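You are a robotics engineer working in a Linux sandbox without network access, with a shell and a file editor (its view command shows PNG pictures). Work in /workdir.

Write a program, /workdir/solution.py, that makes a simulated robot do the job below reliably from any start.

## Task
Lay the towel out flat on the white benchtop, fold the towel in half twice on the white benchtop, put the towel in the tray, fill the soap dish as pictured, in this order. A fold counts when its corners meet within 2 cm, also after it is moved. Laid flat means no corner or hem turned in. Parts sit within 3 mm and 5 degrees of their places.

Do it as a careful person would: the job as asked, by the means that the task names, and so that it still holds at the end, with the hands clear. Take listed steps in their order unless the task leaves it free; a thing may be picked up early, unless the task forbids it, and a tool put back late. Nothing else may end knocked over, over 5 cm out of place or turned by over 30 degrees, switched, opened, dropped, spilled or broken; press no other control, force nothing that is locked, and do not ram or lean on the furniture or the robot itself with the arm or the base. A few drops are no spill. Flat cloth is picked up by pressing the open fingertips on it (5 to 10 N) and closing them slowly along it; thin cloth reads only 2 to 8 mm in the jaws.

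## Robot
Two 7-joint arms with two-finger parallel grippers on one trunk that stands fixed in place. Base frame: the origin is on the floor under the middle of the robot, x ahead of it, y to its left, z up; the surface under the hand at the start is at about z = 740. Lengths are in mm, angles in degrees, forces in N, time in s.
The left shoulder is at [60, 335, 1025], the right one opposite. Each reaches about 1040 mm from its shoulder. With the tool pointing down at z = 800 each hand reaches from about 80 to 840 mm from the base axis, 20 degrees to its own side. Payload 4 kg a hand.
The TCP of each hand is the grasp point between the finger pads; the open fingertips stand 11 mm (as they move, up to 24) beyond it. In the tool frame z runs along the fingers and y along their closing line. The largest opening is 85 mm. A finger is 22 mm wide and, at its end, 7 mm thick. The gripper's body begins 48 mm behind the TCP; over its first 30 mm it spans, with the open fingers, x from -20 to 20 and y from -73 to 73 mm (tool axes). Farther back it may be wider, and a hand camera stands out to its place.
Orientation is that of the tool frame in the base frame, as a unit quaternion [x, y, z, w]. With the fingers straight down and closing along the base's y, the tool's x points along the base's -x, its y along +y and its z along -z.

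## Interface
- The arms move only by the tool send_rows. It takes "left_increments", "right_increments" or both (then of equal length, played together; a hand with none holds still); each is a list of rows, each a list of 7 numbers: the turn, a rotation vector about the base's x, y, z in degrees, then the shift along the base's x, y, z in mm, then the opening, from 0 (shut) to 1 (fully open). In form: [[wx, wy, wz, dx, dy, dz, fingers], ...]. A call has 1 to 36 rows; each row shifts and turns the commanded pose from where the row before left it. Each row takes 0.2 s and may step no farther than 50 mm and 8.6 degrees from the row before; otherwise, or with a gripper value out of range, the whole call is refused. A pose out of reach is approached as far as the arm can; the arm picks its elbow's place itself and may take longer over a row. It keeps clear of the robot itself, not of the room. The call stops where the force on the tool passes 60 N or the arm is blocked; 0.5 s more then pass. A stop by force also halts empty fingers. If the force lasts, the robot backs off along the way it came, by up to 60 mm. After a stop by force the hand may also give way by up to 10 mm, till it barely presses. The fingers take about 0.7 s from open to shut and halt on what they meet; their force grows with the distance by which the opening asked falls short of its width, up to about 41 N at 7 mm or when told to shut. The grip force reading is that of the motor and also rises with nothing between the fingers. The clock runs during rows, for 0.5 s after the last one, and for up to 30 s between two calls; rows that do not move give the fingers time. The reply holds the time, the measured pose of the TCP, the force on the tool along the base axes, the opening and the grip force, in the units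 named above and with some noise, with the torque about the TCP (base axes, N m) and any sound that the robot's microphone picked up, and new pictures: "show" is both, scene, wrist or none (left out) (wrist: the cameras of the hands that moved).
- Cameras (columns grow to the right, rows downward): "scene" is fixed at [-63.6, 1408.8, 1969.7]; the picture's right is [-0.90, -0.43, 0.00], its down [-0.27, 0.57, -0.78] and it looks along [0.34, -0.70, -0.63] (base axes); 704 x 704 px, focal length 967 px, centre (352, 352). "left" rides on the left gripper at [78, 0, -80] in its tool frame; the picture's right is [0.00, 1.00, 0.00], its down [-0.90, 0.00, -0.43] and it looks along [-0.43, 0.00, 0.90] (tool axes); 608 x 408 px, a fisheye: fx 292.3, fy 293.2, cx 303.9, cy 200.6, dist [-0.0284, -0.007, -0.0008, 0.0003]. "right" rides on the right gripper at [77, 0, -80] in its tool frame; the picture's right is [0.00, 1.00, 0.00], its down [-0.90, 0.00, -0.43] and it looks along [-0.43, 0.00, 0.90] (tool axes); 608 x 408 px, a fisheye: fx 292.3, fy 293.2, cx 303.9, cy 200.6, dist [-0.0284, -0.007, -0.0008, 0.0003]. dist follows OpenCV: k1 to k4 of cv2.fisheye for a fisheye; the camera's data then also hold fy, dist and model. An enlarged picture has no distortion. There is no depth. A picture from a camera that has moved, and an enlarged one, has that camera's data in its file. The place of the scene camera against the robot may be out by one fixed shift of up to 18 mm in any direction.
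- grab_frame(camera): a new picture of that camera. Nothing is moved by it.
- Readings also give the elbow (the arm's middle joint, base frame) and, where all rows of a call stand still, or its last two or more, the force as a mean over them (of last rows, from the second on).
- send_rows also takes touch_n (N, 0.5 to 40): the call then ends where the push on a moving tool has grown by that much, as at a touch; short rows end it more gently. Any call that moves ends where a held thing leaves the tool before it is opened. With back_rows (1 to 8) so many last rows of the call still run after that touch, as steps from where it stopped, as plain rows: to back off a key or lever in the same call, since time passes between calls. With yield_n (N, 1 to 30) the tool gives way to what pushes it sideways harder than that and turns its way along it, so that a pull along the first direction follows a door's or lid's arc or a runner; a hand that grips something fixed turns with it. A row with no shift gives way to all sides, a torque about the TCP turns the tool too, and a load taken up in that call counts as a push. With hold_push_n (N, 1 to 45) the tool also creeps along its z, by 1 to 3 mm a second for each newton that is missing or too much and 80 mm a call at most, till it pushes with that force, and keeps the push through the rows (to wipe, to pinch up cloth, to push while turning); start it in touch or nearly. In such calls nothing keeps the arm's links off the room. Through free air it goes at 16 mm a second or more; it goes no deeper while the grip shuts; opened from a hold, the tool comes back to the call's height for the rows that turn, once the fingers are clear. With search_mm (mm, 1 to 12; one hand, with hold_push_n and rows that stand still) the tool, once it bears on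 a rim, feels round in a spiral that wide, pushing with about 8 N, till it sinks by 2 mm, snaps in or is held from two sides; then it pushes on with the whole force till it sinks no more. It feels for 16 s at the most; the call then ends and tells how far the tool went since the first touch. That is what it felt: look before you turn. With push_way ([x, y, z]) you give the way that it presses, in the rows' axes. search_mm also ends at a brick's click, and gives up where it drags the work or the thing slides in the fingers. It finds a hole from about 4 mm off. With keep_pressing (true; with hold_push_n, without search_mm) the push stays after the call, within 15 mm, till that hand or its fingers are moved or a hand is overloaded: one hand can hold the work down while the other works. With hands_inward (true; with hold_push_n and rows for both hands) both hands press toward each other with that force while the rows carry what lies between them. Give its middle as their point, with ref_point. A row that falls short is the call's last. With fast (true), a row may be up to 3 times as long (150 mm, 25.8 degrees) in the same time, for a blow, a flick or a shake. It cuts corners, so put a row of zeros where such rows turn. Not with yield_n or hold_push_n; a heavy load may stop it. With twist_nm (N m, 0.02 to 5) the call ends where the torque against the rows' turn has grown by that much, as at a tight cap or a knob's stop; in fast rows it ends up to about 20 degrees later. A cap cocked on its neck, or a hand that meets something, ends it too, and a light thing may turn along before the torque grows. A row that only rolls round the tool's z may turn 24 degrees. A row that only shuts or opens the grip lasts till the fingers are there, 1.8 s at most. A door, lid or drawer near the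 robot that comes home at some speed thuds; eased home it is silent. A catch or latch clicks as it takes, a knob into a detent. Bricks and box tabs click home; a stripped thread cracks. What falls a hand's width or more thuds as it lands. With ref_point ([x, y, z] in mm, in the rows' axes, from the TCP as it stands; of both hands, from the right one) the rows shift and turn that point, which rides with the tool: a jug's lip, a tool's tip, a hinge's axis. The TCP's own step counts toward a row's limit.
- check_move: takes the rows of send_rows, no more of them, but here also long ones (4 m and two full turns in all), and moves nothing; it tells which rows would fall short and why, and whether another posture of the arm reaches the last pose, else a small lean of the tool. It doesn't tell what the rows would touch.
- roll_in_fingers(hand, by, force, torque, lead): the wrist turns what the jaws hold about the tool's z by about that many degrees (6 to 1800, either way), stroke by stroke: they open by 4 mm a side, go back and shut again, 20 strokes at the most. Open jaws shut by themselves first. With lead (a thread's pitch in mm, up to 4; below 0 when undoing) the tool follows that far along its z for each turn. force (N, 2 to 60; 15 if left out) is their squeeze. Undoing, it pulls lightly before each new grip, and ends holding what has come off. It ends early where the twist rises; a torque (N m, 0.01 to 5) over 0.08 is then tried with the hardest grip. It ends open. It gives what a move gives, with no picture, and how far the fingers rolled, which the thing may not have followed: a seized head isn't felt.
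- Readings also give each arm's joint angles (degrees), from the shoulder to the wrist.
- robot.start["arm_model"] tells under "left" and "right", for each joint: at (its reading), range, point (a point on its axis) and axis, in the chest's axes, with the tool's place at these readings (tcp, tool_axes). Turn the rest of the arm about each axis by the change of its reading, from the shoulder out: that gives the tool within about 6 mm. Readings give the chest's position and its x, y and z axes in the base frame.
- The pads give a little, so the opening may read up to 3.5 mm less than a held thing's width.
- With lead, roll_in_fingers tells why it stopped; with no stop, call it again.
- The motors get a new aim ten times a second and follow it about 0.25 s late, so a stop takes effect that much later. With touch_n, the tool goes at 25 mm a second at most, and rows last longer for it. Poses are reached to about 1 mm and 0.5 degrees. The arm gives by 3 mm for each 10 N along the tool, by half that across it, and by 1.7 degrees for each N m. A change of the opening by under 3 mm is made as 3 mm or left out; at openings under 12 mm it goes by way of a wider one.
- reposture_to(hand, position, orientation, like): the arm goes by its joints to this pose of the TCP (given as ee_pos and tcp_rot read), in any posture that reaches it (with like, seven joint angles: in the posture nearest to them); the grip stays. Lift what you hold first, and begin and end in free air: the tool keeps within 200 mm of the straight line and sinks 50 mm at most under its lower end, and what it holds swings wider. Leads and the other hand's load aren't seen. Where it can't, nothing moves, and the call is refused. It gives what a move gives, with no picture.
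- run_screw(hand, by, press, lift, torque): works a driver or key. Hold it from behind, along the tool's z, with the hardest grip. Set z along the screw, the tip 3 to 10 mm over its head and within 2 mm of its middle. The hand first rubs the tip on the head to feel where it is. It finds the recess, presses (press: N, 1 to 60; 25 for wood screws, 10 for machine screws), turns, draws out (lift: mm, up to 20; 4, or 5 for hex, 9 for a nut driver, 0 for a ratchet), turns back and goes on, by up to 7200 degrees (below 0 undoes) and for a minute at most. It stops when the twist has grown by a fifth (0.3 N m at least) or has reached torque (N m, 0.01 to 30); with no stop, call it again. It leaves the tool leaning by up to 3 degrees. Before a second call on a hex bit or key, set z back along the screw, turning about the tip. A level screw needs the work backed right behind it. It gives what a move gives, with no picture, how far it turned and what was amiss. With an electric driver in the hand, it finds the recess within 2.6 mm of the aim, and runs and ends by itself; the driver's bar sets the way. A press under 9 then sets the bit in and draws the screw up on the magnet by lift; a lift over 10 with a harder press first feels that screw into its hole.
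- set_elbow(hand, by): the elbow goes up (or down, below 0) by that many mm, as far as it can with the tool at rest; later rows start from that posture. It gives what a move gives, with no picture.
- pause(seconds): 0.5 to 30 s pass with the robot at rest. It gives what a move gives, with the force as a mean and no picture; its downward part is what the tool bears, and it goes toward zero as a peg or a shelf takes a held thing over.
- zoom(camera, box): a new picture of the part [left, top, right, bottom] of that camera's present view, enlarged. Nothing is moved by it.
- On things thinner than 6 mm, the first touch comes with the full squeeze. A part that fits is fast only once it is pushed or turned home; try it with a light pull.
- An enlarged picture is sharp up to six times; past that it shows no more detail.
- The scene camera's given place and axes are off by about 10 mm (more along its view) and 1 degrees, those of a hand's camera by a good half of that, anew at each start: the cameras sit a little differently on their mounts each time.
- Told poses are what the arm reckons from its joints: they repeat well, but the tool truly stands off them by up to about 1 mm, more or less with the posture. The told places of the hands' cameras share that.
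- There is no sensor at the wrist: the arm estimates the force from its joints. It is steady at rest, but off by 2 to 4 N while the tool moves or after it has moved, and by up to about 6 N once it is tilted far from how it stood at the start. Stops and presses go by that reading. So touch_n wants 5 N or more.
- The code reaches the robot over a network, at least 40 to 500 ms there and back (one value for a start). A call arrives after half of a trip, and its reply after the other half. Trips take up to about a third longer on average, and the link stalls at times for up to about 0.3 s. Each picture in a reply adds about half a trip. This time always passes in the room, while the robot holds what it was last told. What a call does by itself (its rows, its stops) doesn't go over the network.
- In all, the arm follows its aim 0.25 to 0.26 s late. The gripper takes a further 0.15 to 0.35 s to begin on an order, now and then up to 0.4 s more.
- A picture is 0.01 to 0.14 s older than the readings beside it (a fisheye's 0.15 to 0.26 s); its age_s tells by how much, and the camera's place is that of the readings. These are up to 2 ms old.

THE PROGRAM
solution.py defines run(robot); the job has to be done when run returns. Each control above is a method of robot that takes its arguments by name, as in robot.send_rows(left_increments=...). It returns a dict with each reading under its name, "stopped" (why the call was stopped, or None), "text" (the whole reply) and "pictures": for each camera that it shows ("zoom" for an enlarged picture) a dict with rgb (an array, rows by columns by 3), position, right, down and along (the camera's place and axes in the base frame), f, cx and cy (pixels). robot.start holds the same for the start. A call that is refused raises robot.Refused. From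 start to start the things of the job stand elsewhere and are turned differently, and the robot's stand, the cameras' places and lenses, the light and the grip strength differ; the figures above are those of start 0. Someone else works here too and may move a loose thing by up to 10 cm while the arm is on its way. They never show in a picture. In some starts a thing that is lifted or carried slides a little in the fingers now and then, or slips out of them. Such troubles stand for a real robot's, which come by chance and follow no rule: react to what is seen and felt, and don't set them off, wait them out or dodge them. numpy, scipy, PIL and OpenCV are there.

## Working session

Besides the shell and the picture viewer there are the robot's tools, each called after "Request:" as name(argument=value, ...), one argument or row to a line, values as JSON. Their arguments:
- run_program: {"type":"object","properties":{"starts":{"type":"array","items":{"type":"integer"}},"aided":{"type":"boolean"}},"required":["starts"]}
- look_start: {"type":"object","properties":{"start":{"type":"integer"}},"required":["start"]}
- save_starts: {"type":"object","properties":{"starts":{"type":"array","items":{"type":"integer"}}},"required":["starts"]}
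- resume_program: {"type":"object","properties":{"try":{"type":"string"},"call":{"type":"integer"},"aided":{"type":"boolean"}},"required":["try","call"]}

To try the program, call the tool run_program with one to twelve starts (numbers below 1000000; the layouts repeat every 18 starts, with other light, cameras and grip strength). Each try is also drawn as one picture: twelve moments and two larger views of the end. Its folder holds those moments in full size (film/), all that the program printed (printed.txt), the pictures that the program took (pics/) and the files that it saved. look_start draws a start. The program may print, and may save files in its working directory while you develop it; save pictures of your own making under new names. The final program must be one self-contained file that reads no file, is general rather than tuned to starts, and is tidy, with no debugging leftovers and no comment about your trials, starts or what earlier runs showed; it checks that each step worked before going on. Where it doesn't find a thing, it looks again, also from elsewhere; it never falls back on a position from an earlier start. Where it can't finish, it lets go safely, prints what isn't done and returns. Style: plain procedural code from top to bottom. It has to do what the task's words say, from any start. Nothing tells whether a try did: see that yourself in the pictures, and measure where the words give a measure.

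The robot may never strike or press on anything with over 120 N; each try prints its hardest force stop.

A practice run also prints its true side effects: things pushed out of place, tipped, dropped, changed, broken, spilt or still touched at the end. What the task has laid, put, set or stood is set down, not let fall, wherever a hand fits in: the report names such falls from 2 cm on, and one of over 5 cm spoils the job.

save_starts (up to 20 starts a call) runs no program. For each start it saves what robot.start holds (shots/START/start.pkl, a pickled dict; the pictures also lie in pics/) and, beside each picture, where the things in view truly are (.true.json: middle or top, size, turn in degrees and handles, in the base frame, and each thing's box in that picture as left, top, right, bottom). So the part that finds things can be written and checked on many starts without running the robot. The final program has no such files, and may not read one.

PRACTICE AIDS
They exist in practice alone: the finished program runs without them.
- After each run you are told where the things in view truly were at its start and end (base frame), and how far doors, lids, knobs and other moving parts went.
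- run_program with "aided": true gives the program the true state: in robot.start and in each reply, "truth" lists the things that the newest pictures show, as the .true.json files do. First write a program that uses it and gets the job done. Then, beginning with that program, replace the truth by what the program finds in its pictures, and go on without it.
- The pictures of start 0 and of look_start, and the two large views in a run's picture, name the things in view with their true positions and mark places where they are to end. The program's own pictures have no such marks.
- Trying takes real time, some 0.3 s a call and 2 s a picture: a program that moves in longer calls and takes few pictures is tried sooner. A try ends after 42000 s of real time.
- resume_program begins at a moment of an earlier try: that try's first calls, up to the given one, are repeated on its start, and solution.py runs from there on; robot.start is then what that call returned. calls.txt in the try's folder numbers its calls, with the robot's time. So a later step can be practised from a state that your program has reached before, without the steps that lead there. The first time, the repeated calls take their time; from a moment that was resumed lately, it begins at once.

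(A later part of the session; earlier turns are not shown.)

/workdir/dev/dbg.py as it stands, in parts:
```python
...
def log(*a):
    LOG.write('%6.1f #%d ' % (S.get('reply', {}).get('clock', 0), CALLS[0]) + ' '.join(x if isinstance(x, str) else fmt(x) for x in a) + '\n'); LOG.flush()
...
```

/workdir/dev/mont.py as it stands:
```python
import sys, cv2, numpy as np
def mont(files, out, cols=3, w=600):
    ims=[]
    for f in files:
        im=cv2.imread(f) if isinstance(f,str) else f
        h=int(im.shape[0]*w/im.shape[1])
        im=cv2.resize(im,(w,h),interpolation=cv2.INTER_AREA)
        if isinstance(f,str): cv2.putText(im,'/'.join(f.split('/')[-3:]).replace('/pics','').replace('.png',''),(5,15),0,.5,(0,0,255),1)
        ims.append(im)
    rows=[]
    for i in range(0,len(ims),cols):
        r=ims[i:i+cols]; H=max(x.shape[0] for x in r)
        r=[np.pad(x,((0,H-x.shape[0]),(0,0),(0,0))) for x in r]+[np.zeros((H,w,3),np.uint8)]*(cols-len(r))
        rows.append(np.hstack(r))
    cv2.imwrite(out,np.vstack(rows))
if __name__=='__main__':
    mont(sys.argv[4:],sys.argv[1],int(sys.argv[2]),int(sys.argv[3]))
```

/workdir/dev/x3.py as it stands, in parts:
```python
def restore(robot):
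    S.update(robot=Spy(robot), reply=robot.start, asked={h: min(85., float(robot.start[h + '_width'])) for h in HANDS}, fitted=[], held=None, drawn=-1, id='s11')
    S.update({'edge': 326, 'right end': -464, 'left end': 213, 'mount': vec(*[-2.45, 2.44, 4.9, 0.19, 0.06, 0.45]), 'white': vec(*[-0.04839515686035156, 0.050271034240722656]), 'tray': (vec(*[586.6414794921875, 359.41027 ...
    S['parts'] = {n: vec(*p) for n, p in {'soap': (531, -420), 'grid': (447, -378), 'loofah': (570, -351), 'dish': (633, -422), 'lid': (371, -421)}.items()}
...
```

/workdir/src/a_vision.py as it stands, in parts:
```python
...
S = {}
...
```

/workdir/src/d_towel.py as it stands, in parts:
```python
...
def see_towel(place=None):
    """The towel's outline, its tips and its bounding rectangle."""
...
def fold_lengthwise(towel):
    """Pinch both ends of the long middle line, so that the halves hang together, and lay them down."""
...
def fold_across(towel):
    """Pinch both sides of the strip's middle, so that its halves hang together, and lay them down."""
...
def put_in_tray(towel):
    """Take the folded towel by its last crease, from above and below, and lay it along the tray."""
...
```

```bash
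cd /workdir; cat src/d_towel.py src/e_run.py
```

```text
# ---------------------------------------------------------------- the towel

PINCH = dict(outer=6.0, width=36.0, inset=14.0, press=7.0)


def work_middle():
    return vec(S['edge'] + 170, S['left end'] - 255)


def see_towel(place=None):
    """The towel's outline, its tips and its bounding rectangle."""
    clear_view()
    place = work_middle() if place is None else place
    low, high = vec(S['edge'] - 40, place[1] - 440), vec(S['edge'] + 520, place[1] + 520)
    for height in (320, 450):
        whole, near = (plan_view(picture, low, high, 4, 1.0) for picture in look_down(place, height))
        view = np.where(np.isnan(near), whole, near)
        outline = biggest_outline(cloth_mask(cv2.GaussianBlur(view, (0, 0), 1.0)), low, 1.0)
        if outline is not None and cv2.contourArea(outline) > 8000:
            edges = np.hypot(*slopes(view, 1.2))
            S['towel'], S['view'] = outline, (view, low)
            return dict(fit_rectangle(outline), outline=outline, corners=find_corners(outline, edges[..., 2], low),
                        edges=edges.max(-1), low=low)
    raise GiveUp('the towel is not to be seen')


def holds_cloth(hand):
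    return S['asked'][hand] == 0 and width_of(hand) > 0.9


def check_holds(hands):
    for hand in hands:
        if not holds_cloth(hand):
            raise Mishap(f'the {hand} hand does not hold the towel')


def pinch(spots, height=14.0, leans=None, level=True, press=7.0):
    """Press open fingertips on the cloth and close them. A spot is (place, yaw, opening, slide while closing)."""
    other = {hand: next((spots[h][0] for h in spots if h != hand), None) for hand in spots}
    leans = leans or {hand: lean_at(hand, spots[hand][0], other[hand]) for hand in spots}
    goals = {hand: (vec(*place, height), yaw, leans[hand], width, level)
             for hand, (place, yaw, width, _) in spots.items()}
    apart = {hand: (tip + vec(0, 70 * SIDE[hand] * (len(spots) - 1), 60), *rest) for hand, (tip, *rest) in goals.items()}
    if len(spots) == 2 and length(other['left'] - other['right']) < 170:
        travel(apart, clear=90)
        move({hand: [(*hand_pose(hand, *goal), None)] for hand, goal in goals.items()}, step=30)
    else:
        travel(goals, clear=90)
    for hand in spots:
        for _ in range(3):
            shift([hand], vec(0, 0, -4 - tip_of(hand)[2]), step=5, touch_n=6)
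            if tip_of(hand)[2] < 22:
                break
    move({hand: [(pose(hand)[0] + vec(*spots[hand][3], 0), None, 0)] for hand in spots},
         rows=7, rest=2, hold_push_n=press, push_way=[0, 0, -1])
    check_holds(spots)


def corner_spot(hand, corner, way, later_turn=0.0, deeper=0.0):
    """How to pinch a corner with the fingers closing along the hem that runs the given way."""
    hem = max(corner['legs'], key=lambda leg: leg @ way)
    inward = across(hem) * np.sign(across(hem) @ corner['inward'])
    width = PINCH['width'] + deeper
    place = corner['point'] + hem * (PINCH['outer'] + width / 2) + inward * (PINCH['inset'] + deeper / 2)
    return place, yaw_to_close(hand, place, hem, later_turn), width, hem * (width / 2 - 3)


def carry(stations, step=45.0, **options):
    """Take held cloth through stations, each a dict of hand: (tip, yaw)."""
    paths = {hand: [] for hand in stations[0]}
    for station in stations:
        for hand, (tip, yaw) in station.items():
            other = next((station[h][0] for h in station if h != hand), None)
            paths[hand].append((*hand_pose(hand, tip, yaw, lean_at(hand, tip, other)), None))
    stopped = move(paths, step, **options)
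    check_holds(paths)
    return stopped


def release(hands, outward=0):
    """Open and rise. With outward, the hands part as they open, which smooths out what they had gathered."""
    slide = PINCH['width'] / 2 * outward
    move({hand: [(pose(hand)[0] + [0, SIDE[hand] * slide, 0], None, PINCH['width'] + 4)] for hand in hands},
         rows=5, rest=1)
    shift(hands, vec(0, 0, 50), step=20)


def clear_view():
    """The left hand goes out of the way, unless it holds the towel."""
    if not holds_cloth('left') and length(tip_of('left') - parked('left')[0]) > 50:
        travel({'left': parked('left')})


def laying_curve(hang, drag, last):
    """The path that keeps hanging cloth taut as it lands: how far the grip is from its goal, and how high."""
    curve = [(hang + drag, hang + 5)]
    for share in (0.03, 0.1, 0.2, 0.35, 0.5, 0.7):
        pull, hanging = 0.8 * share * hang, (1 - share) * hang
        ahead = share * hang + pull * np.arcsinh(hanging / pull)
        height = np.hypot(hanging, pull) - pull
        curve.append((hang - ahead + drag * height / hang, max(height, last + 8)))
    return curve + [(0, last)]


def draw_flat(holds, way, hang, drag, last=7.0):
    """Lower hanging cloth while drawing it along way. A hold is a hand's last place and its yaw."""
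    def station(back, height):
        return {hand: (vec(*(place - way * back), height), yaw) for hand, (place, yaw) in holds.items()}

    top = max(hang + 30, tip_of(next(iter(holds)))[2])
    carry([station(hang + drag + 15, top), station(hang + drag + 15, hang + 30)], 35)
    carry([station(*point) for point in laying_curve(hang, drag, last)], 30)


def farthest_tip(towel, place):
    return max(towel['corners'], key=lambda corner: length(corner['point'] - place) + 25 * corner['sure'])


def draw_out(corner, misses):
    """Hang the towel from the left hand and draw it out, so that its lowest corner lies bare. The hand holds on."""
    travel({'right': parked('right')})
    sideways = across(corner['point'] - SHOULDER['left'][:2])
    hem = max(corner['legs'], key=lambda leg: abs(leg @ sideways))
    pinch({'left': corner_spot('left', corner, hem, deeper=min(8 * misses, 24))}, 65)
    start, yaw, middle = tip_of('left'), yaw_of('left'), work_middle()
    carry([{'left': (start + [0, 0, 60], yaw)}, {'left': (vec(*(start[:2] + middle) / 2, 260), yaw)},
           {'left': (vec(*middle, 500), 150)}])
    draw_flat({'left': (vec(middle[0], S['left end'] + 130), 150)}, vec(0, 1), DIAGONAL - 30, 85, last=42)


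def lay_by_two(hang, way, widest, top):
    """Hang the towel from both hands, pull it taut between them, and draw it out along way."""
    left, right = tip_of('left')[:2], tip_of('right')[:2]
    start, bearing = (left + right) / 2, heading(left - right)
    turn = wrap(90 - bearing)
    yaws = {hand: yaw_of(hand) for hand in HANDS}
    slack = min(length(left - right), widest - 40) - 15

    def holds(middle, share, apart):
        return {hand: (middle + SIDE[hand] * apart / 2 * along(bearing + turn * share), yaws[hand] + turn * share)
                for hand in HANDS}

    def station(middle, height, share):
        return {hand: (vec(*place, height), yaw) for hand, (place, yaw) in holds(middle, share, slack).items()}

    carry([station(start, 60, 0), station((start + work_middle()) / 2, top / 2, 0)]
          + [station(work_middle(), top, share) for share in np.linspace(0, 1, 2 + int(abs(turn) / 30))])
    taut = shift(['right'], vec(0, slack - widest, 0), step=5, touch_n=6)
    span = length(tip_of('left') - tip_of('right')) - (10 if taut else 0)
    end = work_middle() + way * (SHORT / 2 - 9 if hang > 250 else 95)
    draw_flat(holds(end, 1, span), way, hang, 100 if way[0] > 0 else 35)
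    return span


def spread(corners, places):
    """Pinch these ends of a long hem (the left hand may hold its end already) and lay the towel out from it."""
    hem = unit(places['left'] - places['right'])
    turn = wrap(90 - heading(hem))
    surest = max(corners.values(), key=lambda corner: corner['sure'])
    way = vec(np.sign(across(hem) @ surest['inward']), 0)
    top = SHORT + 40 if len(corners) == 2 and min(c['sure'] for c in corners.values()) > 0.3 else 440
    pinch({hand: corner_spot(hand, corner, -SIDE[hand] * hem, turn) for hand, corner in corners.items()}, 25)
    lay_by_two(SHORT - PINCH['inset'], way, LONG - 45, top)
    S['drawn'] = way[0]
    release(HANDS, 1)


def untangle(towel, misses):
    """Find a corner, then the one opposite, then one next to them, and lay the towel out by a long hem."""
    tips = [corner for corner in towel['corners'] if within_grasp(corner)] or towel['corners']
    near = [corner for corner in tips if corner['point'][1] > work_middle()[1] - 90] or tips
    tail = max(near, key=lambda corner: corner['sure'] + 0.001 * corner['point'][1])
    for _ in range(3):
        if holds_cloth('left'):
            release(['left'])
        draw_out(tail, misses)
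        held = tip_of('left')[:2]
        tail = farthest_tip(see_towel(), held)
        if length(tail['point'] - held) > 385:
            break
    pinch({'right': corner_spot('right', tail, unit(held - tail['point']))}, 25)
    lay_by_two(240, vec(-1, 0), DIAGONAL - 30, 380)
    held, other = tip_of('left')[:2], tip_of('right')[:2]
    release(['right'])
    towel = see_towel()
    tips = [corner for corner in towel['corners'] if corner['sure'] > 0.25 and corner['point'][0] > held[0] + 110]

    def hem_end(corner):
        return max((held, other), key=lambda end: length(end - corner['point']))

    apex = max(tips, key=lambda c: edge_share(towel, c['point'], hem_end(c)) + 0.2 * c['sure'], default=None)
    if apex and hem_end(apex) is held:
        spread({'right': apex}, {'left': held, 'right': apex['point']})
        return
    release(['left'])
    if apex:
        tail = min(towel['corners'], key=lambda corner: length(corner['point'] - other + (0, 30)) - 130 * corner['sure'])
        spread({'left': apex, 'right': tail}, {'left': apex['point'], 'right': tail['point']})


def four_corners(towel):
    """The tips nearest to the corners of the bounding rectangle, in turn round it, starting along a long side."""
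    u, v = towel['way'] * towel['size'][1] / 2, across(towel['way']) * towel['size'][0] / 2
    return [min(towel['corners'], key=lambda corner: length(corner['point'] - towel['middle'] - place))
            for place in (u + v, v - u, -u - v, u - v)]


def is_flat(towel):
    corners = four_corners(towel)
    sides = [length(a['point'] - b['point']) for a, b in zip(corners, corners[1:] + corners[:1])]
    return (cv2.contourArea(towel['outline']) > 0.935 * SHORT * LONG and all(c['square'] for c in corners)
            and all(0.92 * full < side < full + 8 for side, full in zip(sides, (LONG, SHORT) * 2)))


def within_grasp(corner):
    """Whether a corner lies on the bare bench, clear of the tray."""
    point = corner['point']
    return (S['edge'] + 2 < point[0] < S['edge'] + 370
            and cv2.pointPolygonTest(tray_outline(), tuple(map(float, point)), True) < -12)


def best_hem(towel):
    """The two bare corners that most surely end a long hem, by hand, or None. Not the hem held last, if it can be helped."""
    corners = [corner for corner in towel['corners'] if within_grasp(corner)]
    hems = []
    for a in corners:
        for b in corners:
            hem = a['point'] - b['point']
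            straight = min(max(leg @ unit(hem) * sign for leg in c['legs']) for c, sign in ((a, -1), (b, 1)))
            if hem[1] > 0 and straight > 0.93 and LONG - 45 < length(hem) < LONG + 6:
                fresh = (a['inward'][0] + b['inward'][0]) * S['drawn'] > 0
                bare = min(edge_share(towel, a['point'], b['point']), edge_share(towel, b['point'], a['point']))
                hems.append((min(a['sure'], b['sure']) * bare ** 3 * (2.5 if fresh else 1), {'left': a, 'right': b}))
    merit, hem = max(hems, key=lambda hem: hem[0], default=(0, None))
    return hem if merit > 0.2 else None


def put_towel_down():
    """After a mishap: whichever hands still hold the towel lay it on the bench and let go."""
    holding = [hand for hand in HANDS if holds_cloth(hand)]
    empty = [hand for hand in HANDS if hand not in holding]
    if empty:
        grip(empty, 50, rows=2)
        travel({hand: parked(hand) for hand in empty})
    if holding:
        middle = np.mean([tip_of(hand) for hand in holding], axis=0)
        aside = work_middle() - middle[:2]
        shift(holding, vec(*aside, max(0, 60 - middle[2])) if middle[2] > 30 else vec(0, 0, 0), step=30, touch_n=25)
        shift(holding, vec(0, 0, min(0, 30 - min(tip_of(hand)[2] for hand in holding))), step=30, touch_n=25)
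        release(holding)


def lay_flat():
    """Look, take hold of the best corners and lay the towel out, until it lies flat."""
    misses = 0
    for _ in range(ROUNDS):
        try:
            towel = see_towel()
            if is_flat(towel):
                return towel
            hem = best_hem(towel)
            if hem:
                spread(hem, {hand: corner['point'] for hand, corner in hem.items()})
            else:
                untangle(towel, misses)
            misses = 0
        except Mishap:
            misses += 1
            put_towel_down()
    raise GiveUp('the towel does not lie flat')


FOLD = dict(first=28.0, second=42.0, third=42.0, inset=17.0, inset2=22.0, inset3=22.0, stretch=3.0,
            tilt1=75.0, tilt2=75.0, tilt3=75.0, under=13.0, scoop=50.0)


def crease_pose(hand, point, way, yaw, tilt, lean, width=0.0):
    """TCP pose with the fingertips at point. The wrist leads along way by tilt and leans across it by lean.

    The hand tilts otherwise, or leans further, only as far as it must to reach.
    """
    further = 1 if lean > 0 else -1
    upright = Rotation.from_euler('yz', [180, yaw], degrees=True)
    for less, more in sorted(((a, b) for a in range(-20, 96, 4) for b in range(0, 46 - int(abs(lean)), 3)),
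                             key=lambda change: abs(change[0]) + 0.7 * change[1]):
        turn = (Rotation.from_rotvec(vec(*across(way), 0) * (tilt - less), degrees=True)
                * Rotation.from_rotvec(vec(*way, 0) * -(lean + further * more), degrees=True) * upright)
        position = point + [0, 0, BENCH] - turn.apply([0, 0, finger_reach(width)])
        if within_reach(hand, position, turn.apply([0, 0, 1])):
            return position, turn
    raise Mishap(f'the {hand} hand cannot reach {point.round()}')


def take_crease(way, leans, stretch=0.0):
    """Note how the hands hold a crease that is to be drawn along way. Gives the crease's middle."""
    middle = (tip_of('left') + tip_of('right'))[:2] / 2
    S['crease'] = {}
    for hand in HANDS:
        aside = (tip_of(hand)[:2] - middle) @ across(way)
        yaw = 90 + 180 * round(wrap(yaw_of(hand) - heading(way) - 90) / 180)
        S['crease'][hand] = aside + np.sign(aside) * stretch / 2, yaw, np.sign(aside) * leans[hand]
    return middle


def carry_crease(stations, step=30.0):
    """Move both hands with the crease they hold. A station is its middle, height, way and tilt."""
    move({hand: [(*crease_pose(hand, vec(*(place + across(way) * aside), height), way, heading(way) + yaw, tilt, lean), None)
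                 for place, height, way, tilt in stations] for hand, (aside, yaw, lean) in S['crease'].items()}, step)
    check_holds(HANDS)


def lay_crease(end, way, hang, last, tilt, drag=25.0):
    """Lay down what hangs from the crease, drawing it along way till the crease lies at end, and let go.

    The wrists lead as the cloth lands: then its layers bend little, and do not shift on each other.
    """
    carry_crease([(end - way * (hang + drag), hang + 50, way, tilt)], 30)
    carry_crease([(end - way * back, height, way, np.interp(height, (20, 70), (50, tilt)))
                  for back, height in laying_curve(hang, drag, last)], 25)
    grip(HANDS, 24, rows=3, rest=1)
    move({hand: [(pose(hand)[0] + vec(*(way * 22), 8), None, None), (pose(hand)[0] + vec(*(way * 45), 90), None, 42)]
          for hand in HANDS}, 20)


def line_ends(towel, through, way, inset):
    """Where a line through the towel comes within inset of its outline, by hand; way points to the left hand."""
    steps = np.arange(0, 260.0)
    return {hand: through + SIDE[hand] * way * (max(s for s in steps if cv2.pointPolygonTest(
        towel['outline'], tuple(map(float, through + SIDE[hand] * way * s)), False) > 0 or s == 0) - inset)
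            for hand in HANDS}


def fold_lengthwise(towel):
    """Pinch both ends of the long middle line, so that the halves hang together, and lay them down."""
    a, b, c, d = (corner['point'] for corner in four_corners(towel))
    line = unit(a + d - b - c) * np.sign((a + d - b - c)[1])
    places = line_ends(towel, (a + b + c + d) / 4, line, FOLD['inset'])
    pinch({hand: (places[hand], yaw_to_close(hand, places[hand], across(line), 90 - heading(line)), FOLD['first'], vec(0, 0))
           for hand in HANDS})
    middle = take_crease(across(line), dict.fromkeys(HANDS, 0.01))
    carry_crease([(middle, SHORT / 2 + 35, across(line), 0)], 20)
    end = vec(max(S['edge'] + 35, min(S['edge'] + 130, 425)), work_middle()[1])
    lay_crease(end, vec(-1, 0), SHORT / 2 - 8, 17, FOLD['tilt1'], 35)


def fold_across(towel):
    """Pinch both sides of the strip's middle, so that its halves hang together, and lay them down."""
    way = towel['way'] * np.sign(towel['way'][1])
    places = line_ends(towel, towel['middle'], across(way), FOLD['inset2'])
    pinch({hand: (places[hand], 90 + heading(way), FOLD['second'], vec(0, 0)) for hand in HANDS}, 20,
          {'left': across(way) * 28, 'right': across(way) * -9})
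    middle = take_crease(way, {'left': 28, 'right': 9}, FOLD['stretch'])
    carry_crease([(middle, LONG / 2 + 30, way, 0)], 25)
    lay_crease(vec(middle[0], S['left end'] - 270), way, LONG / 2 - 10, 20, FOLD['tilt2'])
    move({'left': [(pose('left')[0] + vec(-60, 40, 40), None, None)]})


def put_in_tray(towel):
    """Take the folded towel by its last crease, from above and below, and lay it along the tray."""
    way = towel['way'] * np.sign(towel['way'][1])
    width, scoop, leans = FOLD['third'], FOLD['scoop'], {'left': 9, 'right': 28}
    edge = line_ends(towel, towel['middle'], way, 0)['left']
    places = line_ends(towel, edge - way * 20, -across(way), FOLD['inset3'])
    down = vec(*(way * np.cos(np.radians(scoop))), -np.sin(np.radians(scoop)))
    goals = {hand: crease_pose(hand, vec(*(places[hand] + way * (20 - FOLD['under'])), 8) - down * width / 2, way,
                               90 + heading(way), scoop, -SIDE[hand] * leans[hand], width) for hand in HANDS}
    travel({hand: (vec(*(places[hand] + way * 60 - across(way) * SIDE[hand] * 60), 100), 90 + heading(way),
                   across(way) * -SIDE[hand] * leans[hand], width, True) for hand in HANDS})
    move({hand: [(position + vec(*way * 25, 50), turn, width), (position + vec(*way * 25, 8), turn, width)]
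          for hand, (position, turn) in goals.items()}, 25)
    for hand in HANDS:
        shift([hand], vec(0, 0, -16), step=3, touch_n=6)
    log('touch', {hand: pose(hand)[0] - goals[hand][0] for hand in HANDS})
    move({hand: [(vec(*goals[hand][0][:2], pose(hand)[0][2] + 1), None, None)] for hand in HANDS}, 6)
    move({hand: [(pose(hand)[0] + down * (width / 2 - 4) + [0, 0, 2.5], None, 0)] for hand in HANDS}, rows=7, rest=2)
    log('gripped', hands())
    start = take_crease(way, leans, FOLD['stretch'])
    middle, bearing = S['tray']
    hang = LONG / 2 - 4
    carry_crease([(start - way * 20, 80, way, scoop), (start - way * 70, hang + 60, way, scoop)], 25)
    goal = middle + along(bearing) * 110
    carry_crease([(start - way * 70 + (goal - start + way * 70) * t, hang + 60, along(heading(way) + wrap(bearing + 180 - heading(way)) * t), scoop)
                  for t in (0.35, 0.7)], 35)
    lay_crease(middle - along(bearing) * 88, -along(bearing), hang, 27, FOLD['tilt3'], 12)
    shift(['left'], vec(0, 120, 30))


# ---------------------------------------------------------------- the job

ROUNDS = 8


def get_ready(robot):
    S.update(robot=robot, reply=robot.start, asked={hand: 85.0 for hand in HANDS}, mount=np.zeros(6),
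             edge=1000.0, parts={}, fitted=[], held=None, drawn=-1)
    take_posture('left', parked('left'))
    take_posture('right', (vec(450, -200, 400), 180, vec(-13, 0), 85, False))
    picture = survey()
    find_parts()
    calibrate()
    survey()
    S['left end'] = float(tray_outline()[:, 1].min())
    find_parts()
    S['dish home'] = S['parts']['dish']
```

```bash
cd /workdir; for f in dev/build.sh dev/dbg.py dev/x1.py dev/x3b.py dev/st11.py dev/state.py dev/last.sh dev/mock.py dev/corn.py dev/sheet.py dev/flat.sh; do echo "=== $f"; cut -c1-260 $f; done; nproc; free -g
```

```text
=== dev/build.sh
cat src/a_vision.py src/b_motion.py src/c_parts.py src/d_towel.py src/e_run.py ${1:+dev/dbg.py dev/$1.py} > solution.py
python -m pyflakes solution.py 2>/dev/null || python -c "import ast;ast.parse(open('solution.py').read())"
=== dev/dbg.py


# ======== dev harness
import pickle, traceback, functools
LOG = open('log.txt', 'w')
NM = {'soap': 'round soap', 'grid': 'drain grid', 'loofah': 'loofah pad', 'dish': 'soap dish', 'lid': 'dish lid'}
def fmt(v):
    if isinstance(v, dict): return '{' + ' '.join('%s:%s' % (k, fmt(x)) for k, x in v.items() if k not in ('rgb', 'outline', 'corners', 'legs', 'flaws', 'edges', 'low')) + '}' if 'rgb' not in v else 'pic'
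    if isinstance(v, np.ndarray) and v.size > 12: return 'arr'
    if isinstance(v, (list, tuple, np.ndarray)): return '(' + ','.join(fmt(x) for x in v) + ')'
    if isinstance(v, (float, np.floating)): return '%.2f' % v if abs(v) < 3 else '%.1f' % v if abs(v) < 100 else '%.0f' % v
    if isinstance(v, Rotation): return 'R'
    return str(v)
def log(*a):
    LOG.write('%6.1f #%d ' % (S.get('reply', {}).get('clock', 0), CALLS[0]) + ' '.join(x if isinstance(x, str) else fmt(x) for x in a) + '\n'); LOG.flush()
TRUTH = {}; CALLS = [0]; VIEWS = [0]
class Spy:
    def __init__(self, robot): self.r = robot; self.start = robot.start; self.Refused = robot.Refused; self.see(robot.start)
    def see(self, r):
        for t in r.get('truth', []) or []: TRUTH[t['name']] = t
    def __getattr__(self, n):
        f = getattr(self.r, n)
        def g(**k):
            r = f(**k); self.see(r)
            if n != 'grab_frame': CALLS[0] += 1
            if r.get('stopped') and 'touch_n' not in k: log('STOP', r['stopped'])
            return r
        return g
def hands():
    r = S['reply']
    return ' '.join('%s%s w%.1f F%s' % (h[0].upper(), fmt(tip_of(h)), width_of(h), fmt([int(x) for x in r[h + '_ft_force']])) for h in HANDS)
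def spy(name, show_args=True, show_hands=False):
    f = globals()[name]
    def g(*a, **k):
        if show_args == 2: log('>', name, a)
        try: r = f(*a, **k)
        except Exception as e:
            if not getattr(e, 'seen', 0): log('!!', name, repr(e), hands(), S['reply']['left_joint angles'], S['reply']['right_joint angles']); e.seen = 1
            raise
        if show_args != 2: log(name, a if show_args else '', '->', r, hands() if show_hands else '')
        return r
    globals()[name] = g
def towel_hook():
    f = globals()['see_towel']
    def g(*a, **k):
        t = f(*a, **k); view, low = S['view']; T = TRUTH.get('towel', {})
        G = np.nan_to_num(view); im = np.exp(np.stack([G[..., 2] - G[..., 1], G[..., 2], G[..., 2] + G[..., 0]], -1)) - 10
        im = im.clip(0, 255).astype(np.uint8)[::-1, ::-1].copy(); H, W = im.shape[:2]
        px = lambda p: (int(W - 1 - (p[1] - low[1])), int(H - 1 - (p[0] - low[0])))
        for i, c in enumerate(T.get('own_corners', [])): cv2.circle(im, px(c), 4, (255, 0, 0), 1); cv2.putText(im, 'c%d' % i + (' z%d' % (c[2] - 740) if c[2] > 745 else ''), (px(c)[0] + 6, px(c)[1] + 22), 0, .55, (255, 0, 0), 2)
        for c in t['corners']: cv2.putText(im, '%.2f' % c['sure'], (px(c['point'])[0] + 6, px(c['point'])[1] - 6), 0, .6, (0, 110, 0), 2)
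        cv2.putText(im, '%s v%d t%d %s gap%.0f' % (S.get('id', ''), VIEWS[0], S['reply']['clock'], fmt(t['size']), t['gap']), (150, 25), 0, .8, (0, 0, 255), 2)
        cv2.imwrite('v%02d.jpg' % VIEWS[0], im[30:, 130:-100] if 0 else im[:, 130:-100])
        pickle.dump(dict(view=view.astype(np.float16), low=low, truth=T, left=tip_of('left'), holds=holds_cloth('left'), edge=S['edge'], tray=S['tray']), open('v%02d.pkl' % VIEWS[0], 'wb'))
        log('VIEW', VIEWS[0], 'size', t['size'], 'gap', t['gap'], 'true', T.get('own_corners'), T.get('lies_open'), [(c['point'], c['sure']) for c in t['corners'] if c['sure'] > .1]); VIEWS[0] += 1
        return t
    globals()['see_towel'] = g
towel_hook()
for n in ['pinch', 'lay_by_two', 'is_flat']: spy(n, True, True)
for n in ['measure', 'fit_mount']: spy(n, n == 'measure')
for n in ['move_part', 'insert_part', 'spread', 'untangle', 'draw_out', 'put_towel_down', 'release']: spy(n, 2)
for n in ['pick_part', 'offset_in_hand']: spy(n, True, True)
spy('carry', False, True)
def layout(robot):
    p = np.array(robot.start['left_ee_pos'][:2])
    T = {t['name']: t for t in robot.start.get('truth', [])}
    if 'towel' not in T: return -1
    return {573:0, 638:1, 572:2, 570:3, 469:4, 444:5, 628:6, 538:7, 627:8, 532:9, 585:10, 555:11, 452:12, 513:13, 500:14, 554:15, 355:16, 511:17}.get(int(T['towel']['centre'][0]), -1)
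SNAP = [0]
def snap(tag, half=85):
    sc = S.get('scene') or S.setdefault('scene', S['robot'].grab_frame(camera='scene')['pictures']['scene']); hs = [h for h in HANDS if S['asked'][h] < 60] or ['left']
    p = np.mean([tip_of(h) for h in hs], 0); p[2] = BENCH + p[2] / 2 + 20
    r = np.array([sc['right'], sc['down'], sc['along']]) @ (p - sc['position']); c = np.clip(352 + sc['f'] * r[:2] / r[2], half, 704 - half)
    im = S['robot'].zoom(camera='scene', box=[int(c[0] - half), int(c[1] - half), int(c[0] + half), int(c[1] + half)])['pictures']['zoom']['rgb']
    im = cv2.resize(im[..., ::-1], (500, 500), interpolation=cv2.INTER_AREA); cv2.putText(im, '%s %d %s' % (S.get('id'), SNAP[0], tag), (5, 25), 0, .9, (0, 0, 255), 2)
    cv2.imwrite('s%02d.jpg' % SNAP[0], im); T = TRUTH.get('towel', {}); log('SNAP', SNAP[0], tag, T.get('own_corners'), T.get('lies_open'), hands()); SNAP[0] += 1
def snap_after(name):
    f = globals()[name]
    def g(*a, **k):
        r = f(*a, **k)
        if S.get('snap'): snap(name)
        return r
    globals()[name] = g
for n in ['carry_crease', 'lay_crease']: snap_after(n)

=== dev/x1.py
for n in ['fold_lengthwise', 'fold_across', 'put_in_tray']: spy(n, 2)
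spy('look_in_dish')
ROUNDS = 4
VAR = [dict(slide=1., deep=34., scoop=0.), dict(slide=1., deep=34., scoop=12.), dict(slide=0., deep=40., scoop=0.)]
def run(robot):
    k = layout(robot); S['id'] = 's%d' % k
    n = [0,1,2,3,4,5,7,8,9,10,11,15].index(k)
    try:
        get_ready(Spy(robot)); log('ready', S['edge'], S['right end'], S['left end'], S['parts'])
        make_room(); log('room', S['parts'])
        t = lay_flat(); print('FLAT', VIEWS[0])
        if n % 2: FOLD.update(tilt=30., bias1=2., bias2=1.)
        S['snap'] = 1; fold_lengthwise(t)
        fold_across(see_towel())
        FOLD.update(VAR[n // 2 % 3], tilt=0.); log('VAR', n // 2 % 3)
        tray = S['tray']; S['tray'] = (vec(S['edge'] + 160, work_middle()[1] + 70), 0.)
        try: put_in_tray(see_towel())
        finally: S['tray'] = tray
        FOLD.update(VAR[(n // 2 + 1) % 3]); log('VAR', (n // 2 + 1) % 3)
        put_in_tray(see_towel())
        see_towel(S['tray'][0] - (0, 200))
    except Exception as e:
        log(traceback.format_exc()); print(repr(e))
    try:
        S['snap'] = 0; put_towel_down(); clear_view()
        put_dish_back()
        fill_dish(); print('FILLED')
    except Exception as e:
        log(traceback.format_exc()); print(repr(e))
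=== dev/x3b.py
def tell(tag):
    T = S['robot'].zoom(camera='scene', box=[200, 200, 500, 500]); log('SNAP 0', tag, TRUTH['towel']['own_corners'], hands())
def land(end, way, hang, last, t0, t1, drag=25, spin=0):
    def station(back, height):
        t = t1 + (t0 - t1) * min(1, back / hang)
        return vec(*(end - way * back), height), Rotation.from_rotvec(vec(*across(way), 0) * t, degrees=True)
    carry_crease([station(hang + drag, hang + 50)], 40)
    carry_crease([station(back, height) for back, height in laying_curve(hang, drag, last)], 25)
def run(robot):
    restore(robot)
    try:
        towel = see_towel()
        outward = across(towel['way']) * np.sign(across(towel['way'])[0]); draw = across(outward)
        places = line_ends(towel, towel['middle'], -outward, dict.fromkeys(HANDS, 22))
        pinch({hand: (places[hand], 180 + heading(outward), 42, vec(0, 0)) for hand in HANDS}, 20, {'right': outward * 9, 'left': outward * -28})
        middle = take_crease(3)[0]; end = vec(middle[0], -110)
        carry_crease([(vec(*middle, LONG / 2 + 30), Rotation.identity())], 30); tell('hang')
        land(end, draw, 185, 20, 50, 50); tell('keep50'); snap('keep50')
        for t in (35, 20, 0):
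            carry_crease([(vec(*end, 22), Rotation.from_rotvec(vec(*across(draw), 0) * t, degrees=True))]); tell('untilt%d' % t)
        carry_crease([(vec(*(end - draw * 100), LONG / 2 + 30), Rotation.identity())], 30); tell('hang')
        land(end, draw, 185, 24, 0, 0); tell('vertical'); snap('vertical')
        move({hand: [(pose(hand)[0] + vec(*(draw * 16), 0), None, 40)] for hand in HANDS}, rows=5, rest=1); tell('open')
        for k in range(4):
            shift(HANDS, vec(*(draw * 10), -2.5), step=5); tell('iron%d' % k); snap('iron%d' % k, 60)
        shift(HANDS, vec(*(draw * 8), 70), step=20); tell('free'); snap('free')
    except Exception as e:
        log(traceback.format_exc()); print(repr(e))
=== dev/st11.py
def restore(robot):
    S.update(robot=Spy(robot), reply=robot.start, asked={h: min(85., float(robot.start[h + '_width'])) for h in HANDS}, fitted=[], held=None, drawn=-1, id='s11')
    S.update({'edge': 326, 'right end': -464, 'left end': 213, 'mount': vec(*[-2.45, 2.44, 4.9, 0.19, 0.06, 0.45]), 'white': vec(*[-0.04839515686035156, 0.050271034240722656]), 'tray': (vec(*[586.6414794921875, 359.4102783203125]), 15.94539737701416), 'dish ho
    S['parts'] = {n: vec(*p) for n, p in {'soap': (531, -420), 'grid': (447, -378), 'loofah': (570, -351), 'dish': (633, -422), 'lid': (371, -421)}.items()}
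=== dev/state.py
# prints code that restores the program's state from a run
import sys,re,pickle,glob
sys.argv=[sys.argv[0]]+sys.argv[1:]; run='runs/'+sys.argv[1]
src=open('dev/v4.py').read().split("if __name__")[0]; exec(src)
L=setup(run); m=re.search(r'ready (\S+) (\S+) (\S+)',L); d=pickle.load(open(run+'/v00.pkl','rb'))
parts=dict((n,eval(p)) for n,p in re.findall(r'(\w+):(\(.*?\))',re.search(r'room (\{.*\})',L).group(1)))
home=eval(re.search(r'ready .*dish:(\(.*?\))',L).group(1))
print('def restore(robot):')
print("    S.update(robot=Spy(robot), reply=robot.start, asked={h: min(85., float(robot.start[h + '_width'])) for h in HANDS}, fitted=[], held=None, drawn=-1, id=%r)"%sys.argv[1][4:].replace('tart',''))
print("    S.update({'edge': %s, 'right end': %s, 'left end': %s, 'mount': vec(*%s), 'white': vec(*%s), 'tray': (vec(*%s), %s), 'dish home': vec(*%s)})"%(*m.groups(),S['mount'].tolist(),S['white'].tolist(),d['tray'][0].tolist(),d['tray'][1],home))
print("    S['parts'] = {n: vec(*p) for n, p in %r.items()}"%parts)
=== dev/last.sh
R=${1:-$(ls -d runs/* | tail -1)}; date; python - $R <<'P'
import sys,re,numpy as np
for l in open(sys.argv[1]+'/log.txt'):
    l=l.rstrip()
    m=re.search(r'(SNAP \d+ \w+|VIEW \d+ size \S+ gap \S+) (?:true )?(\(\(.*?\)\))',l)
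    if m:
        C=np.array(eval(m.group(2))); D=np.linalg.norm(C[:,None,:2]-C[None,:,:2],axis=2)
        print(l[:6],m.group(1),'max%d'%D.max(),C[:,:2].mean(0).astype(int),' '.join('%d,%d,z%d'%(*(c[:2]-C[:,:2].mean(0)),c[2]-740) for c in C),*re.findall(r'([\d.]+\) w[\d.]+)',l))
    elif '> ' in l and '->' not in l: pass
    else: print(re.sub(r' F\(.*?\)','',re.sub(r'\(\{left.*-> None','',l))[:230])
P
cd $R; python ../../dev/mont.py ../../view/m.png ${2:-5} ${3:-330} $(ls s[0-9]*.jpg v0[1-9].jpg 2>/dev/null)
=== dev/mock.py
import pickle, json, sys, glob
src=''.join(open(f).read() for f in sorted(glob.glob('src/*.py')))
exec(src)
def log(*a): pass
def hands(): return ''
class Mock:
    class Refused(Exception): pass
    def __init__(s,k):
        s.start=pickle.load(open(f'shots/{k}/start.pkl','rb')); s.t=0; s.worst=0; s.near=999; s.lean=0; s.minx=999
        s.P={h:hand_pose(h,(400,300*SIDE[h],300),180) for h in HANDS}; s.w={h:85. for h in HANDS}
    def reply(s,stopped=None):
        r=dict(stopped=stopped,clock=s.t)
        for h in HANDS: r[h+'_ee_pos']=list(s.P[h][0]); r[h+'_tcp_rot']=list(s.P[h][1].as_quat()); r[h+'_width']=max(s.w[h],4)
        return r
    def send_rows(s,**k):
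        n=len(k.get('left_increments') or k.get('right_increments')); assert 1<=n<=36
        for i in range(n):
            s.t+=.2
            for h in HANDS:
                if h+'_increments' not in k: continue
                r=np.array(k[h+'_increments'][i]); assert length(r[:3])<=8.6 and length(r[3:6])<=50 and 0<=r[6]<=1,r
                p,R=s.P[h]; p=p+r[3:6]; R=Rotation.from_rotvec(r[:3],degrees=True)*R; s.P[h]=(p,R); s.w[h]=85*r[6]
                wr=p-R.apply([0,0,310]); s.worst=max(s.worst,length(wr-SHOULDER[h])); s.lean=max(s.lean,np.degrees(np.arccos(-R.as_matrix()[2,2].clip(-1,1)))); s.minx=min(s.minx,wr[0])
                if 'touch_n' in k and r[5]<0 and (p+R.apply([0,0,finger_reach(s.w[h])]))[2]<BENCH+4: return s.reply('touch')
            seg=[[s.P[h][0]-s.P[h][1].apply([0,0,d]) for d in (0,100,200,310)] for h in HANDS]
            s.near=min(s.near,min(length(a-b) for a in seg[0] for b in seg[1]))
        s.t+=.5
        return s.reply()
def corner(p,a,b): return dict(point=np.array(p,float),legs=(along(a),along(b)),inward=unit(along(a)+along(b)),sure=1.)
def setup(k):
    T={t['name']:t for t in json.load(open(f'shots/{k}/pics/000_scene.true.json'))['things']}
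    for f in ('left','right'): T.update({t['name']:t for t in json.load(open(f'shots/{k}/pics/000_{f}.true.json'))['things']})
    S.clear(); S['edge']=T['white benchtop']['top'][0]-375; m=Mock(k)
    S.update(robot=m,reply=m.reply(),asked={h:85. for h in HANDS},parts={},fitted=[],held=None,drawn=-1); S['dish home']=vec(*T['soap dish']['centre'][:2])
    S['tray']=(vec(*T['wash tray']['top'][:2]),wrap(T['wash tray']['yaw']+90,180)); S['left end']=float(tray_outline()[:,1].min()); S['right end']=T['white benchtop']['top'][1]-525
    return m,T
def rep(m,tag):
    o='%s r%.0f n%.0f l%.0f x%.0f'%(tag,m.worst,m.near,m.lean,m.minx); m.worst=0; m.near=999; m.lean=0; m.minx=999; return o
if __name__=='__main__':
  for k in range(18):
    m,T=setup(k); M=work_middle(); o=[]
    travel({h:parked(h) for h in HANDS})
    look=lambda: (grip(HANDS,40),clear_view(),travel({'right':(vec(M[0]-50,M[1],320),180,vec(-13,0),85,False)}))
    def rect(c,a,b,w):
        u=along(w); P=[c+u*i*b/2+across(u)*j*a/2 for i,j in ((1,1),(1,-1),(-1,-1),(-1,1))]
        return dict(middle=c,way=u,size=vec(a,b),corners=[corner(p,0,90) for p in P],outline=np.float32(P))
    cp=globals().setdefault('cp0',crease_pose); LOGS=[]
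    def crease_pose(hand,point,way,yaw,tilt,lean,width=0.):
        p,R=cp(hand,point,way,yaw,tilt,lean,width); z=-R.apply([0,0,1])
        if 60<point[2]<205 and tilt>60: LOGS.append((hand[0],round(np.degrees(np.arctan2(z[:2]@way,z[2]))),round(np.degrees(np.arcsin(z[:2]@across(way))))))
        return p,R
    rep0=globals().setdefault('rep0',rep)
    def rep(m,tag):
        o=rep0(m,tag)+' '+' '.join('%s%d-%d/%d'%(h,max(t for g,t,l in LOGS if g==h),min(t for g,t,l in LOGS if g==h),max(abs(l) for g,t,l in LOGS if g==h)) for h in 'lr' if LOGS); LOGS.clear(); return o
    look(); rep(m,''); fold_lengthwise(rect(M+(5,-8),300,400,93)); o.append(rep(m,'f1')); x=tip_of('right')[0]+45+72
    look(); fold_across(rect(vec(x,M[1]),155,400,91)); o.append(rep(m,'f2')); c=vec(x,S['left end']-365)
    look(); put_in_tray(rect(c,155,205,92)); o.append(rep(m,'tray'))
    print(k,' | '.join(o),int(m.t))
=== dev/corn.py
import sys,re,glob,numpy as np
# per stage: pinch widths, and corners relative to their mean in the frame (along draw, across), top layer first
for f in sorted(glob.glob(f'runs/{sys.argv[1]}_start*/log.txt'),key=lambda f:int(re.findall(r'start(\d+)',f)[0])):
    L=open(f).read().split('\n'); out=[]; stage=None
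    for l in L:
        m=re.search(r'> (fold_lengthwise|fold_across|put_in_tray)',l)
        if m: stage=m.group(1); out.append('\n   '+stage[-6:])
        if re.search(r'#\d+ VAR',l): out.append(l[l.index('VAR'):])
        if stage and re.search(r'#\d+ pinch ',l): out.append('w'+'/'.join(w for w in re.findall(r' w([\d.]+) ',l) if float(w)<60))
        if stage and '!!' in l: out.append(l[l.index('!!'):][:70]); stage=None
        m=re.search(r'(SNAP \d+ pinch|VIEW \d+ size (\S+) gap (\S+) true) (\(\(.*?\)\)) ([\d.]+)',l)
        if m and stage and m.group(2):
            C=np.array(eval(m.group(4))); D=np.linalg.norm(C[:,None,:2]-C[None,:,:2],axis=2)
            if stage=='fold_lengthwise':
                P=[sorted(C[s*(C[:,1]-C[:,1].mean())>0].tolist(),key=lambda c:-c[2]) for s in (1,-1)]
                out.append('%s %s'%([(np.array(p[0])-p[1])[:2].astype(int).tolist() for p in P if len(p)==2],m.group(2)))
            else:
                C=C[np.argsort(-C[:,2])]; out.append('max%d %s gap%s %s'%(D.max(),m.group(2),m.group(3),' '.join('%d,%d,z%d'%(*(c[:2]-C[:,:2].mean(0)),c[2]-740) for c in C)))
            stage=None
    if out: print('s'+re.findall(r'start(\d+)',f)[0],' '.join(out))
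=== dev/sheet.py
import sys, glob, cv2, numpy as np
run=sys.argv[1]; ks=sys.argv[2].split(','); w=int(sys.argv[3]) if len(sys.argv)>3 else 250; n=int(sys.argv[4]) if len(sys.argv)>4 else 8
rows=[]
for k in ks:
    ims=[cv2.imread(f) for f in sorted(glob.glob(f'runs/{run}_start{k}/v*.jpg'))]
    out=[]
    for i,im in enumerate(ims):
        im=im[90:,50:-20].copy(); im=cv2.resize(im,(w,int(im.shape[0]*w/im.shape[1])),interpolation=cv2.INTER_AREA); cv2.putText(im,f's{k} v{i}',(3,14),0,.5,(0,0,255),2); out.append(im)
    if not out: continue
    while len(out)%n: out.append(np.zeros_like(out[0]))
    for i in range(0,len(out),n): rows.append(np.hstack([cv2.resize(o,out[0].shape[1::-1]) for o in out[i:i+n]]))
cv2.imwrite('view/m.png',np.vstack(rows))
=== dev/flat.sh
for k in $2; do echo -n "s$k "; sed '/fold_lengthwise/,$d' runs/$1_start$k/log.txt | grep -E "VIEW|> (spread|untangle|draw_out|put_towel)|!!|is_flat|lay_by_two" | sed -E 's/^ *([0-9.]+) #[0-9]+ //; s/VIEW /v/; s/size.*gap ([0-9.]+) true.*\)\) ([01]\.[0-9]+) .*
2
               total        used        free      shared  buff/cache   available
Mem:               3           0           3           0           0           3
Swap:              0           0           0
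```

View /workdir/start0/pics/000_scene.png

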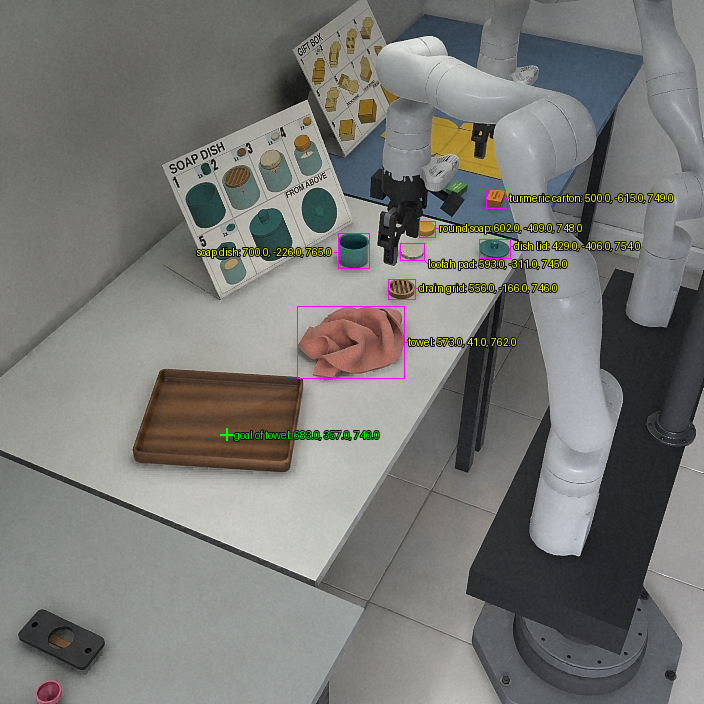

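```bash
cd /workdir; cat > dev/x3b.py <<'E'
def run(robot):
    restore(robot); S['snap'] = 1
    try:
        fold_lengthwise(see_towel())
        fold_across(see_towel())
        put_in_tray(see_towel())
        see_towel(S['tray'][0] - (0, 100))
    except Exception as e:
        log(traceback.format_exc()); print(repr(e))
E
cat dev/st11.py dev/x3b.py > dev/x3.py; sh dev/build.sh x3
```

```text
(no output)
```

Request:
resume_program(
  try="013_start11",
  call=121,
  aided=true,
)

```text
start 11: the program ran to its end; ended at 322 s after 13 calls; force stops 0; side effects: wash towel is still touched; picture: runs/019_start11/film.png
truly, at the start (base frame, mm): towel middle [555.0, 72.0, 761.0], its own corners [[643.0, 117.0, 743.0], [581.0, -25.0, 743.0], [592.0, -16.0, 764.0], [519.0, 190.0, 743.0]], 28% lying open; white benchtop top [700.0, 60.0, 740.0], turned -90.0 degrees; wash tray top [580.0, 362.0, 746.0], turned -74.0 degrees; soap dish middle [647.0, -149.0, 765.0], turned -49.0 degrees; drain grid middle [446.0, -382.0, 746.0], turned 83.0 degrees; loofah pad middle [646.0, -265.0, 745.0], turned -111.0 degrees; round soap middle [506.0, -307.0, 748.0], turned 96.0 degrees; dish lid middle [531.0, -204.0, 754.0], turned -37.0 degrees; tray middle [580.0, 362.0, 754.0], turned -74.0 degrees
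truly, at the end (base frame, mm): towel middle [559.0, -41.0, 786.0], its own corners [[598.0, -238.0, 743.0], [591.0, 156.0, 743.0], [598.0, 159.0, 743.0], [608.0, -237.0, 745.0]], 29% lying open; white benchtop top [700.0, 60.0, 740.0], turned -90.0 degrees; wash tray top [580.0, 362.0, 746.0], turned -74.0 degrees; soap dish middle [635.0, -422.0, 765.0], turned -50.0 degrees; drain grid middle [446.0, -382.0, 746.0], turned 83.0 degrees; loofah pad middle [571.0, -350.0, 745.0], turned -110.0 degrees; round soap middle [532.0, -422.0, 748.0], turned 96.0 degrees; dish lid middle [372.0, -422.0, 754.0], turned -37.0 degrees; tray middle [580.0, 362.0, 754.0], turned -74.0 degrees; soap leaflet middle [852.0, -96.0, 873.0], turned -99.0 degrees; peel carton middle [550.0, -610.0, 749.0], turned -100.0 degrees; rosewater carton middle [640.0, -615.0, 749.0], turned -86.0 degrees
Mishap('the left hand did not get there: out of reach')
```

```bash
cd /workdir; sh dev/last.sh; tail -30 runs/019_start11/log.txt | cut -c1-400; tail -5 runs/019_start11/calls.txt | cut -c1-600
```

```text
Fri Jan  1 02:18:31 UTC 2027
 294.8 VIEW 0 size (303,397) gap 11.0 max491 [504 -34] -144,-198,z3 -146,198,z4 143,195,z3 147,-196,z3
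 308.9 #6 pinch  L(506,139,3.3) w4.0 R(506,-209,3.5) w4.0
 311.8 SNAP 0 carry_crease max396 [501 -36] -1,-196,z47 -4,197,z48 1,197,z48 4,-198,z48 182) w4.0 181) w4.0
 318.5 SNAP 1 carry_crease max398 [606 -41] -2,-198,z56 -2,195,z57 2,199,z70 3,-197,z60 192) w4.0 192) w3.6
 321.7 #11 Traceback (most recent call last):
  File "solution.py", line 1244, in run
    fold_lengthwise(see_towel())
    ~~~~~~~~~~~~~~~^^^^^^^^^^^^^
  File "solution.py", line 1090, in fold_lengthwise
    lay_crease(end, vec(-1, 0), SHORT / 2 - 8, 17, FOLD['tilt1'], 35)
    ~~~~~~~~~~^^^^^^^^^^^^^^^^^^^^^^^^^^^^^^^^^^^^^^^^^^^^^^^^^^^^^^^
  File "solution.py", line 1231, in g
    r = f(*a, **k)
  File "solution.py", line 1065, in lay_crease
    carry_crease([(end - way * back, height, way, np.interp(height, (20, 70), (50, tilt)))
    ~~~~~~~~~~~~^^^^^^^^^^^^^^^^^^^^^^^^^^^^^^^^^^^^^^^^^^^^^^^^^^^^^^^^^^^^^^^^^^^^^^^^^^
                  for back, height in laying_curve(hang, drag, last)], 25)
                  ^^^^^^^^^^^^^^^^^^^^^^^^^^^^^^^^^^^^^^^^^^^^^^^^^^^^^^^^
  File "solution.py", line 1231, in g
    r = f(*a, **k)
  File "solution.py", line 1054, in carry_crease
    move({hand: [(*crease_pose(hand, vec(*(place + across(way) * aside), height), way, heading(way) + yaw, tilt, lean), None)
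    ~~~~^^^^^^^^^^^^^^^^^^^^^^^^^^^^^^^^^^^^^^^^^^^^^^^^^^^^^^^^^^^^^^^^^^^^^^^^^^^^^^^^^^^^^^^^^^^^^^^^^^^^^^^^^^^^^^^^^^^^^
                 for place, height, way, tilt in stations] for hand, (aside, yaw, lean) in S['crease'].items()}, step)
                 ^^^^^^^^^^^^^^^^^^^^^^^^^^^^^^^^^^^^^^^^^^^^^^^^^^^^^^^^^^^^^^^^^^^^^^^^^^^^^^^^^^^^^^^^^^^^^^^^^^^^^
  File "solution.py", line 384, in move
    raise Mishap(f"the {hand} hand did not get there: {S['reply']['stopped'] or 'out of reach'}")
<run_path>.Mishap: the left hand did not get there: out of reach

 294.8 #2 VIEW 0 size (303,397) gap 11.0 true ((360,-233,743),(358,164,744),(647,161,743),(651,-231,743)) 1.00 (((359,-234),0.86),((652,-232),0.64),((649,163),0.71),((360,164),0.80))
 308.9 #6 pinch ({left:((504,141),90.2,28.0,(0.00,0.00)) right:((506,-209),270,28.0,(0.00,0.00))}) -> None L(506,139,3.3) w4.0 F(0,2,7) R(506,-209,3.5) w4.0 F(0,0,7)
 311.8 #8 SNAP 0 carry_crease ((500,-233,787),(497,161,788),(503,161,788),(506,-235,788)) 0.13 L(505,140,182) w4.0 F(0,0,1) R(506,-210,181) w4.0 F(-2,1,-1)
 318.5 #10 SNAP 1 carry_crease ((604,-240,796),(604,154,797),(609,158,810),(610,-239,800)) 0.14 L(603,132,192) w4.0 F(0,2,-1) R(602,-216,192) w3.6 F(-2,0,0)
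 321.7 #11 Traceback (most recent call last):
  File "solution.py", line 1244, in run
    fold_lengthwise(see_towel())
    ~~~~~~~~~~~~~~~^^^^^^^^^^^^^
  File "solution.py", line 1090, in fold_lengthwise
    lay_crease(end, vec(-1, 0), SHORT / 2 - 8, 17, FOLD['tilt1'], 35)
    ~~~~~~~~~~^^^^^^^^^^^^^^^^^^^^^^^^^^^^^^^^^^^^^^^^^^^^^^^^^^^^^^^
  File "solution.py", line 1231, in g
    r = f(*a, **k)
  File "solution.py", line 1065, in lay_crease
    carry_crease([(end - way * back, height, way, np.interp(height, (20, 70), (50, tilt)))
    ~~~~~~~~~~~~^^^^^^^^^^^^^^^^^^^^^^^^^^^^^^^^^^^^^^^^^^^^^^^^^^^^^^^^^^^^^^^^^^^^^^^^^^
                  for back, height in laying_curve(hang, drag, last)], 25)
                  ^^^^^^^^^^^^^^^^^^^^^^^^^^^^^^^^^^^^^^^^^^^^^^^^^^^^^^^^
  File "solution.py", line 1231, in g
    r = f(*a, **k)
  File "solution.py", line 1054, in carry_crease
    move({hand: [(*crease_pose(hand, vec(*(place + across(way) * aside), height), way, heading(way) + yaw, tilt, lean), None)
    ~~~~^^^^^^^^^^^^^^^^^^^^^^^^^^^^^^^^^^^^^^^^^^^^^^^^^^^^^^^^^^^^^^^^^^^^^^^^^^^^^^^^^^^^^^^^^^^^^^^^^^^^^^^^^^^^^^^^^^^^^
                 for place, height, way, tilt in stations] for hand, (aside, yaw, lean) in S['crease'].items()}, step)
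                 ^^^^^^^^^^^^^^^^^^^^^^^^^^^^^^^^^^^^^^^^^^^^^^^^^^^^^^^^^^^^^^^^^^^^^^^^^^^^^^^^^^^^^^^^^^^^^^^^^^^^^
  File "solution.py", line 384, in move
    raise Mishap(f"the {hand} hand did not get there: {S['reply']['stopped'] or 'out of reach'}")
<run_path>.Mishap: the left hand did not get there: out of reach

130 312.2 s grab_frame
131 312.8 s zoom
132 318.5 s send_rows
133 318.9 s zoom
134 321.7 s send_rows
```

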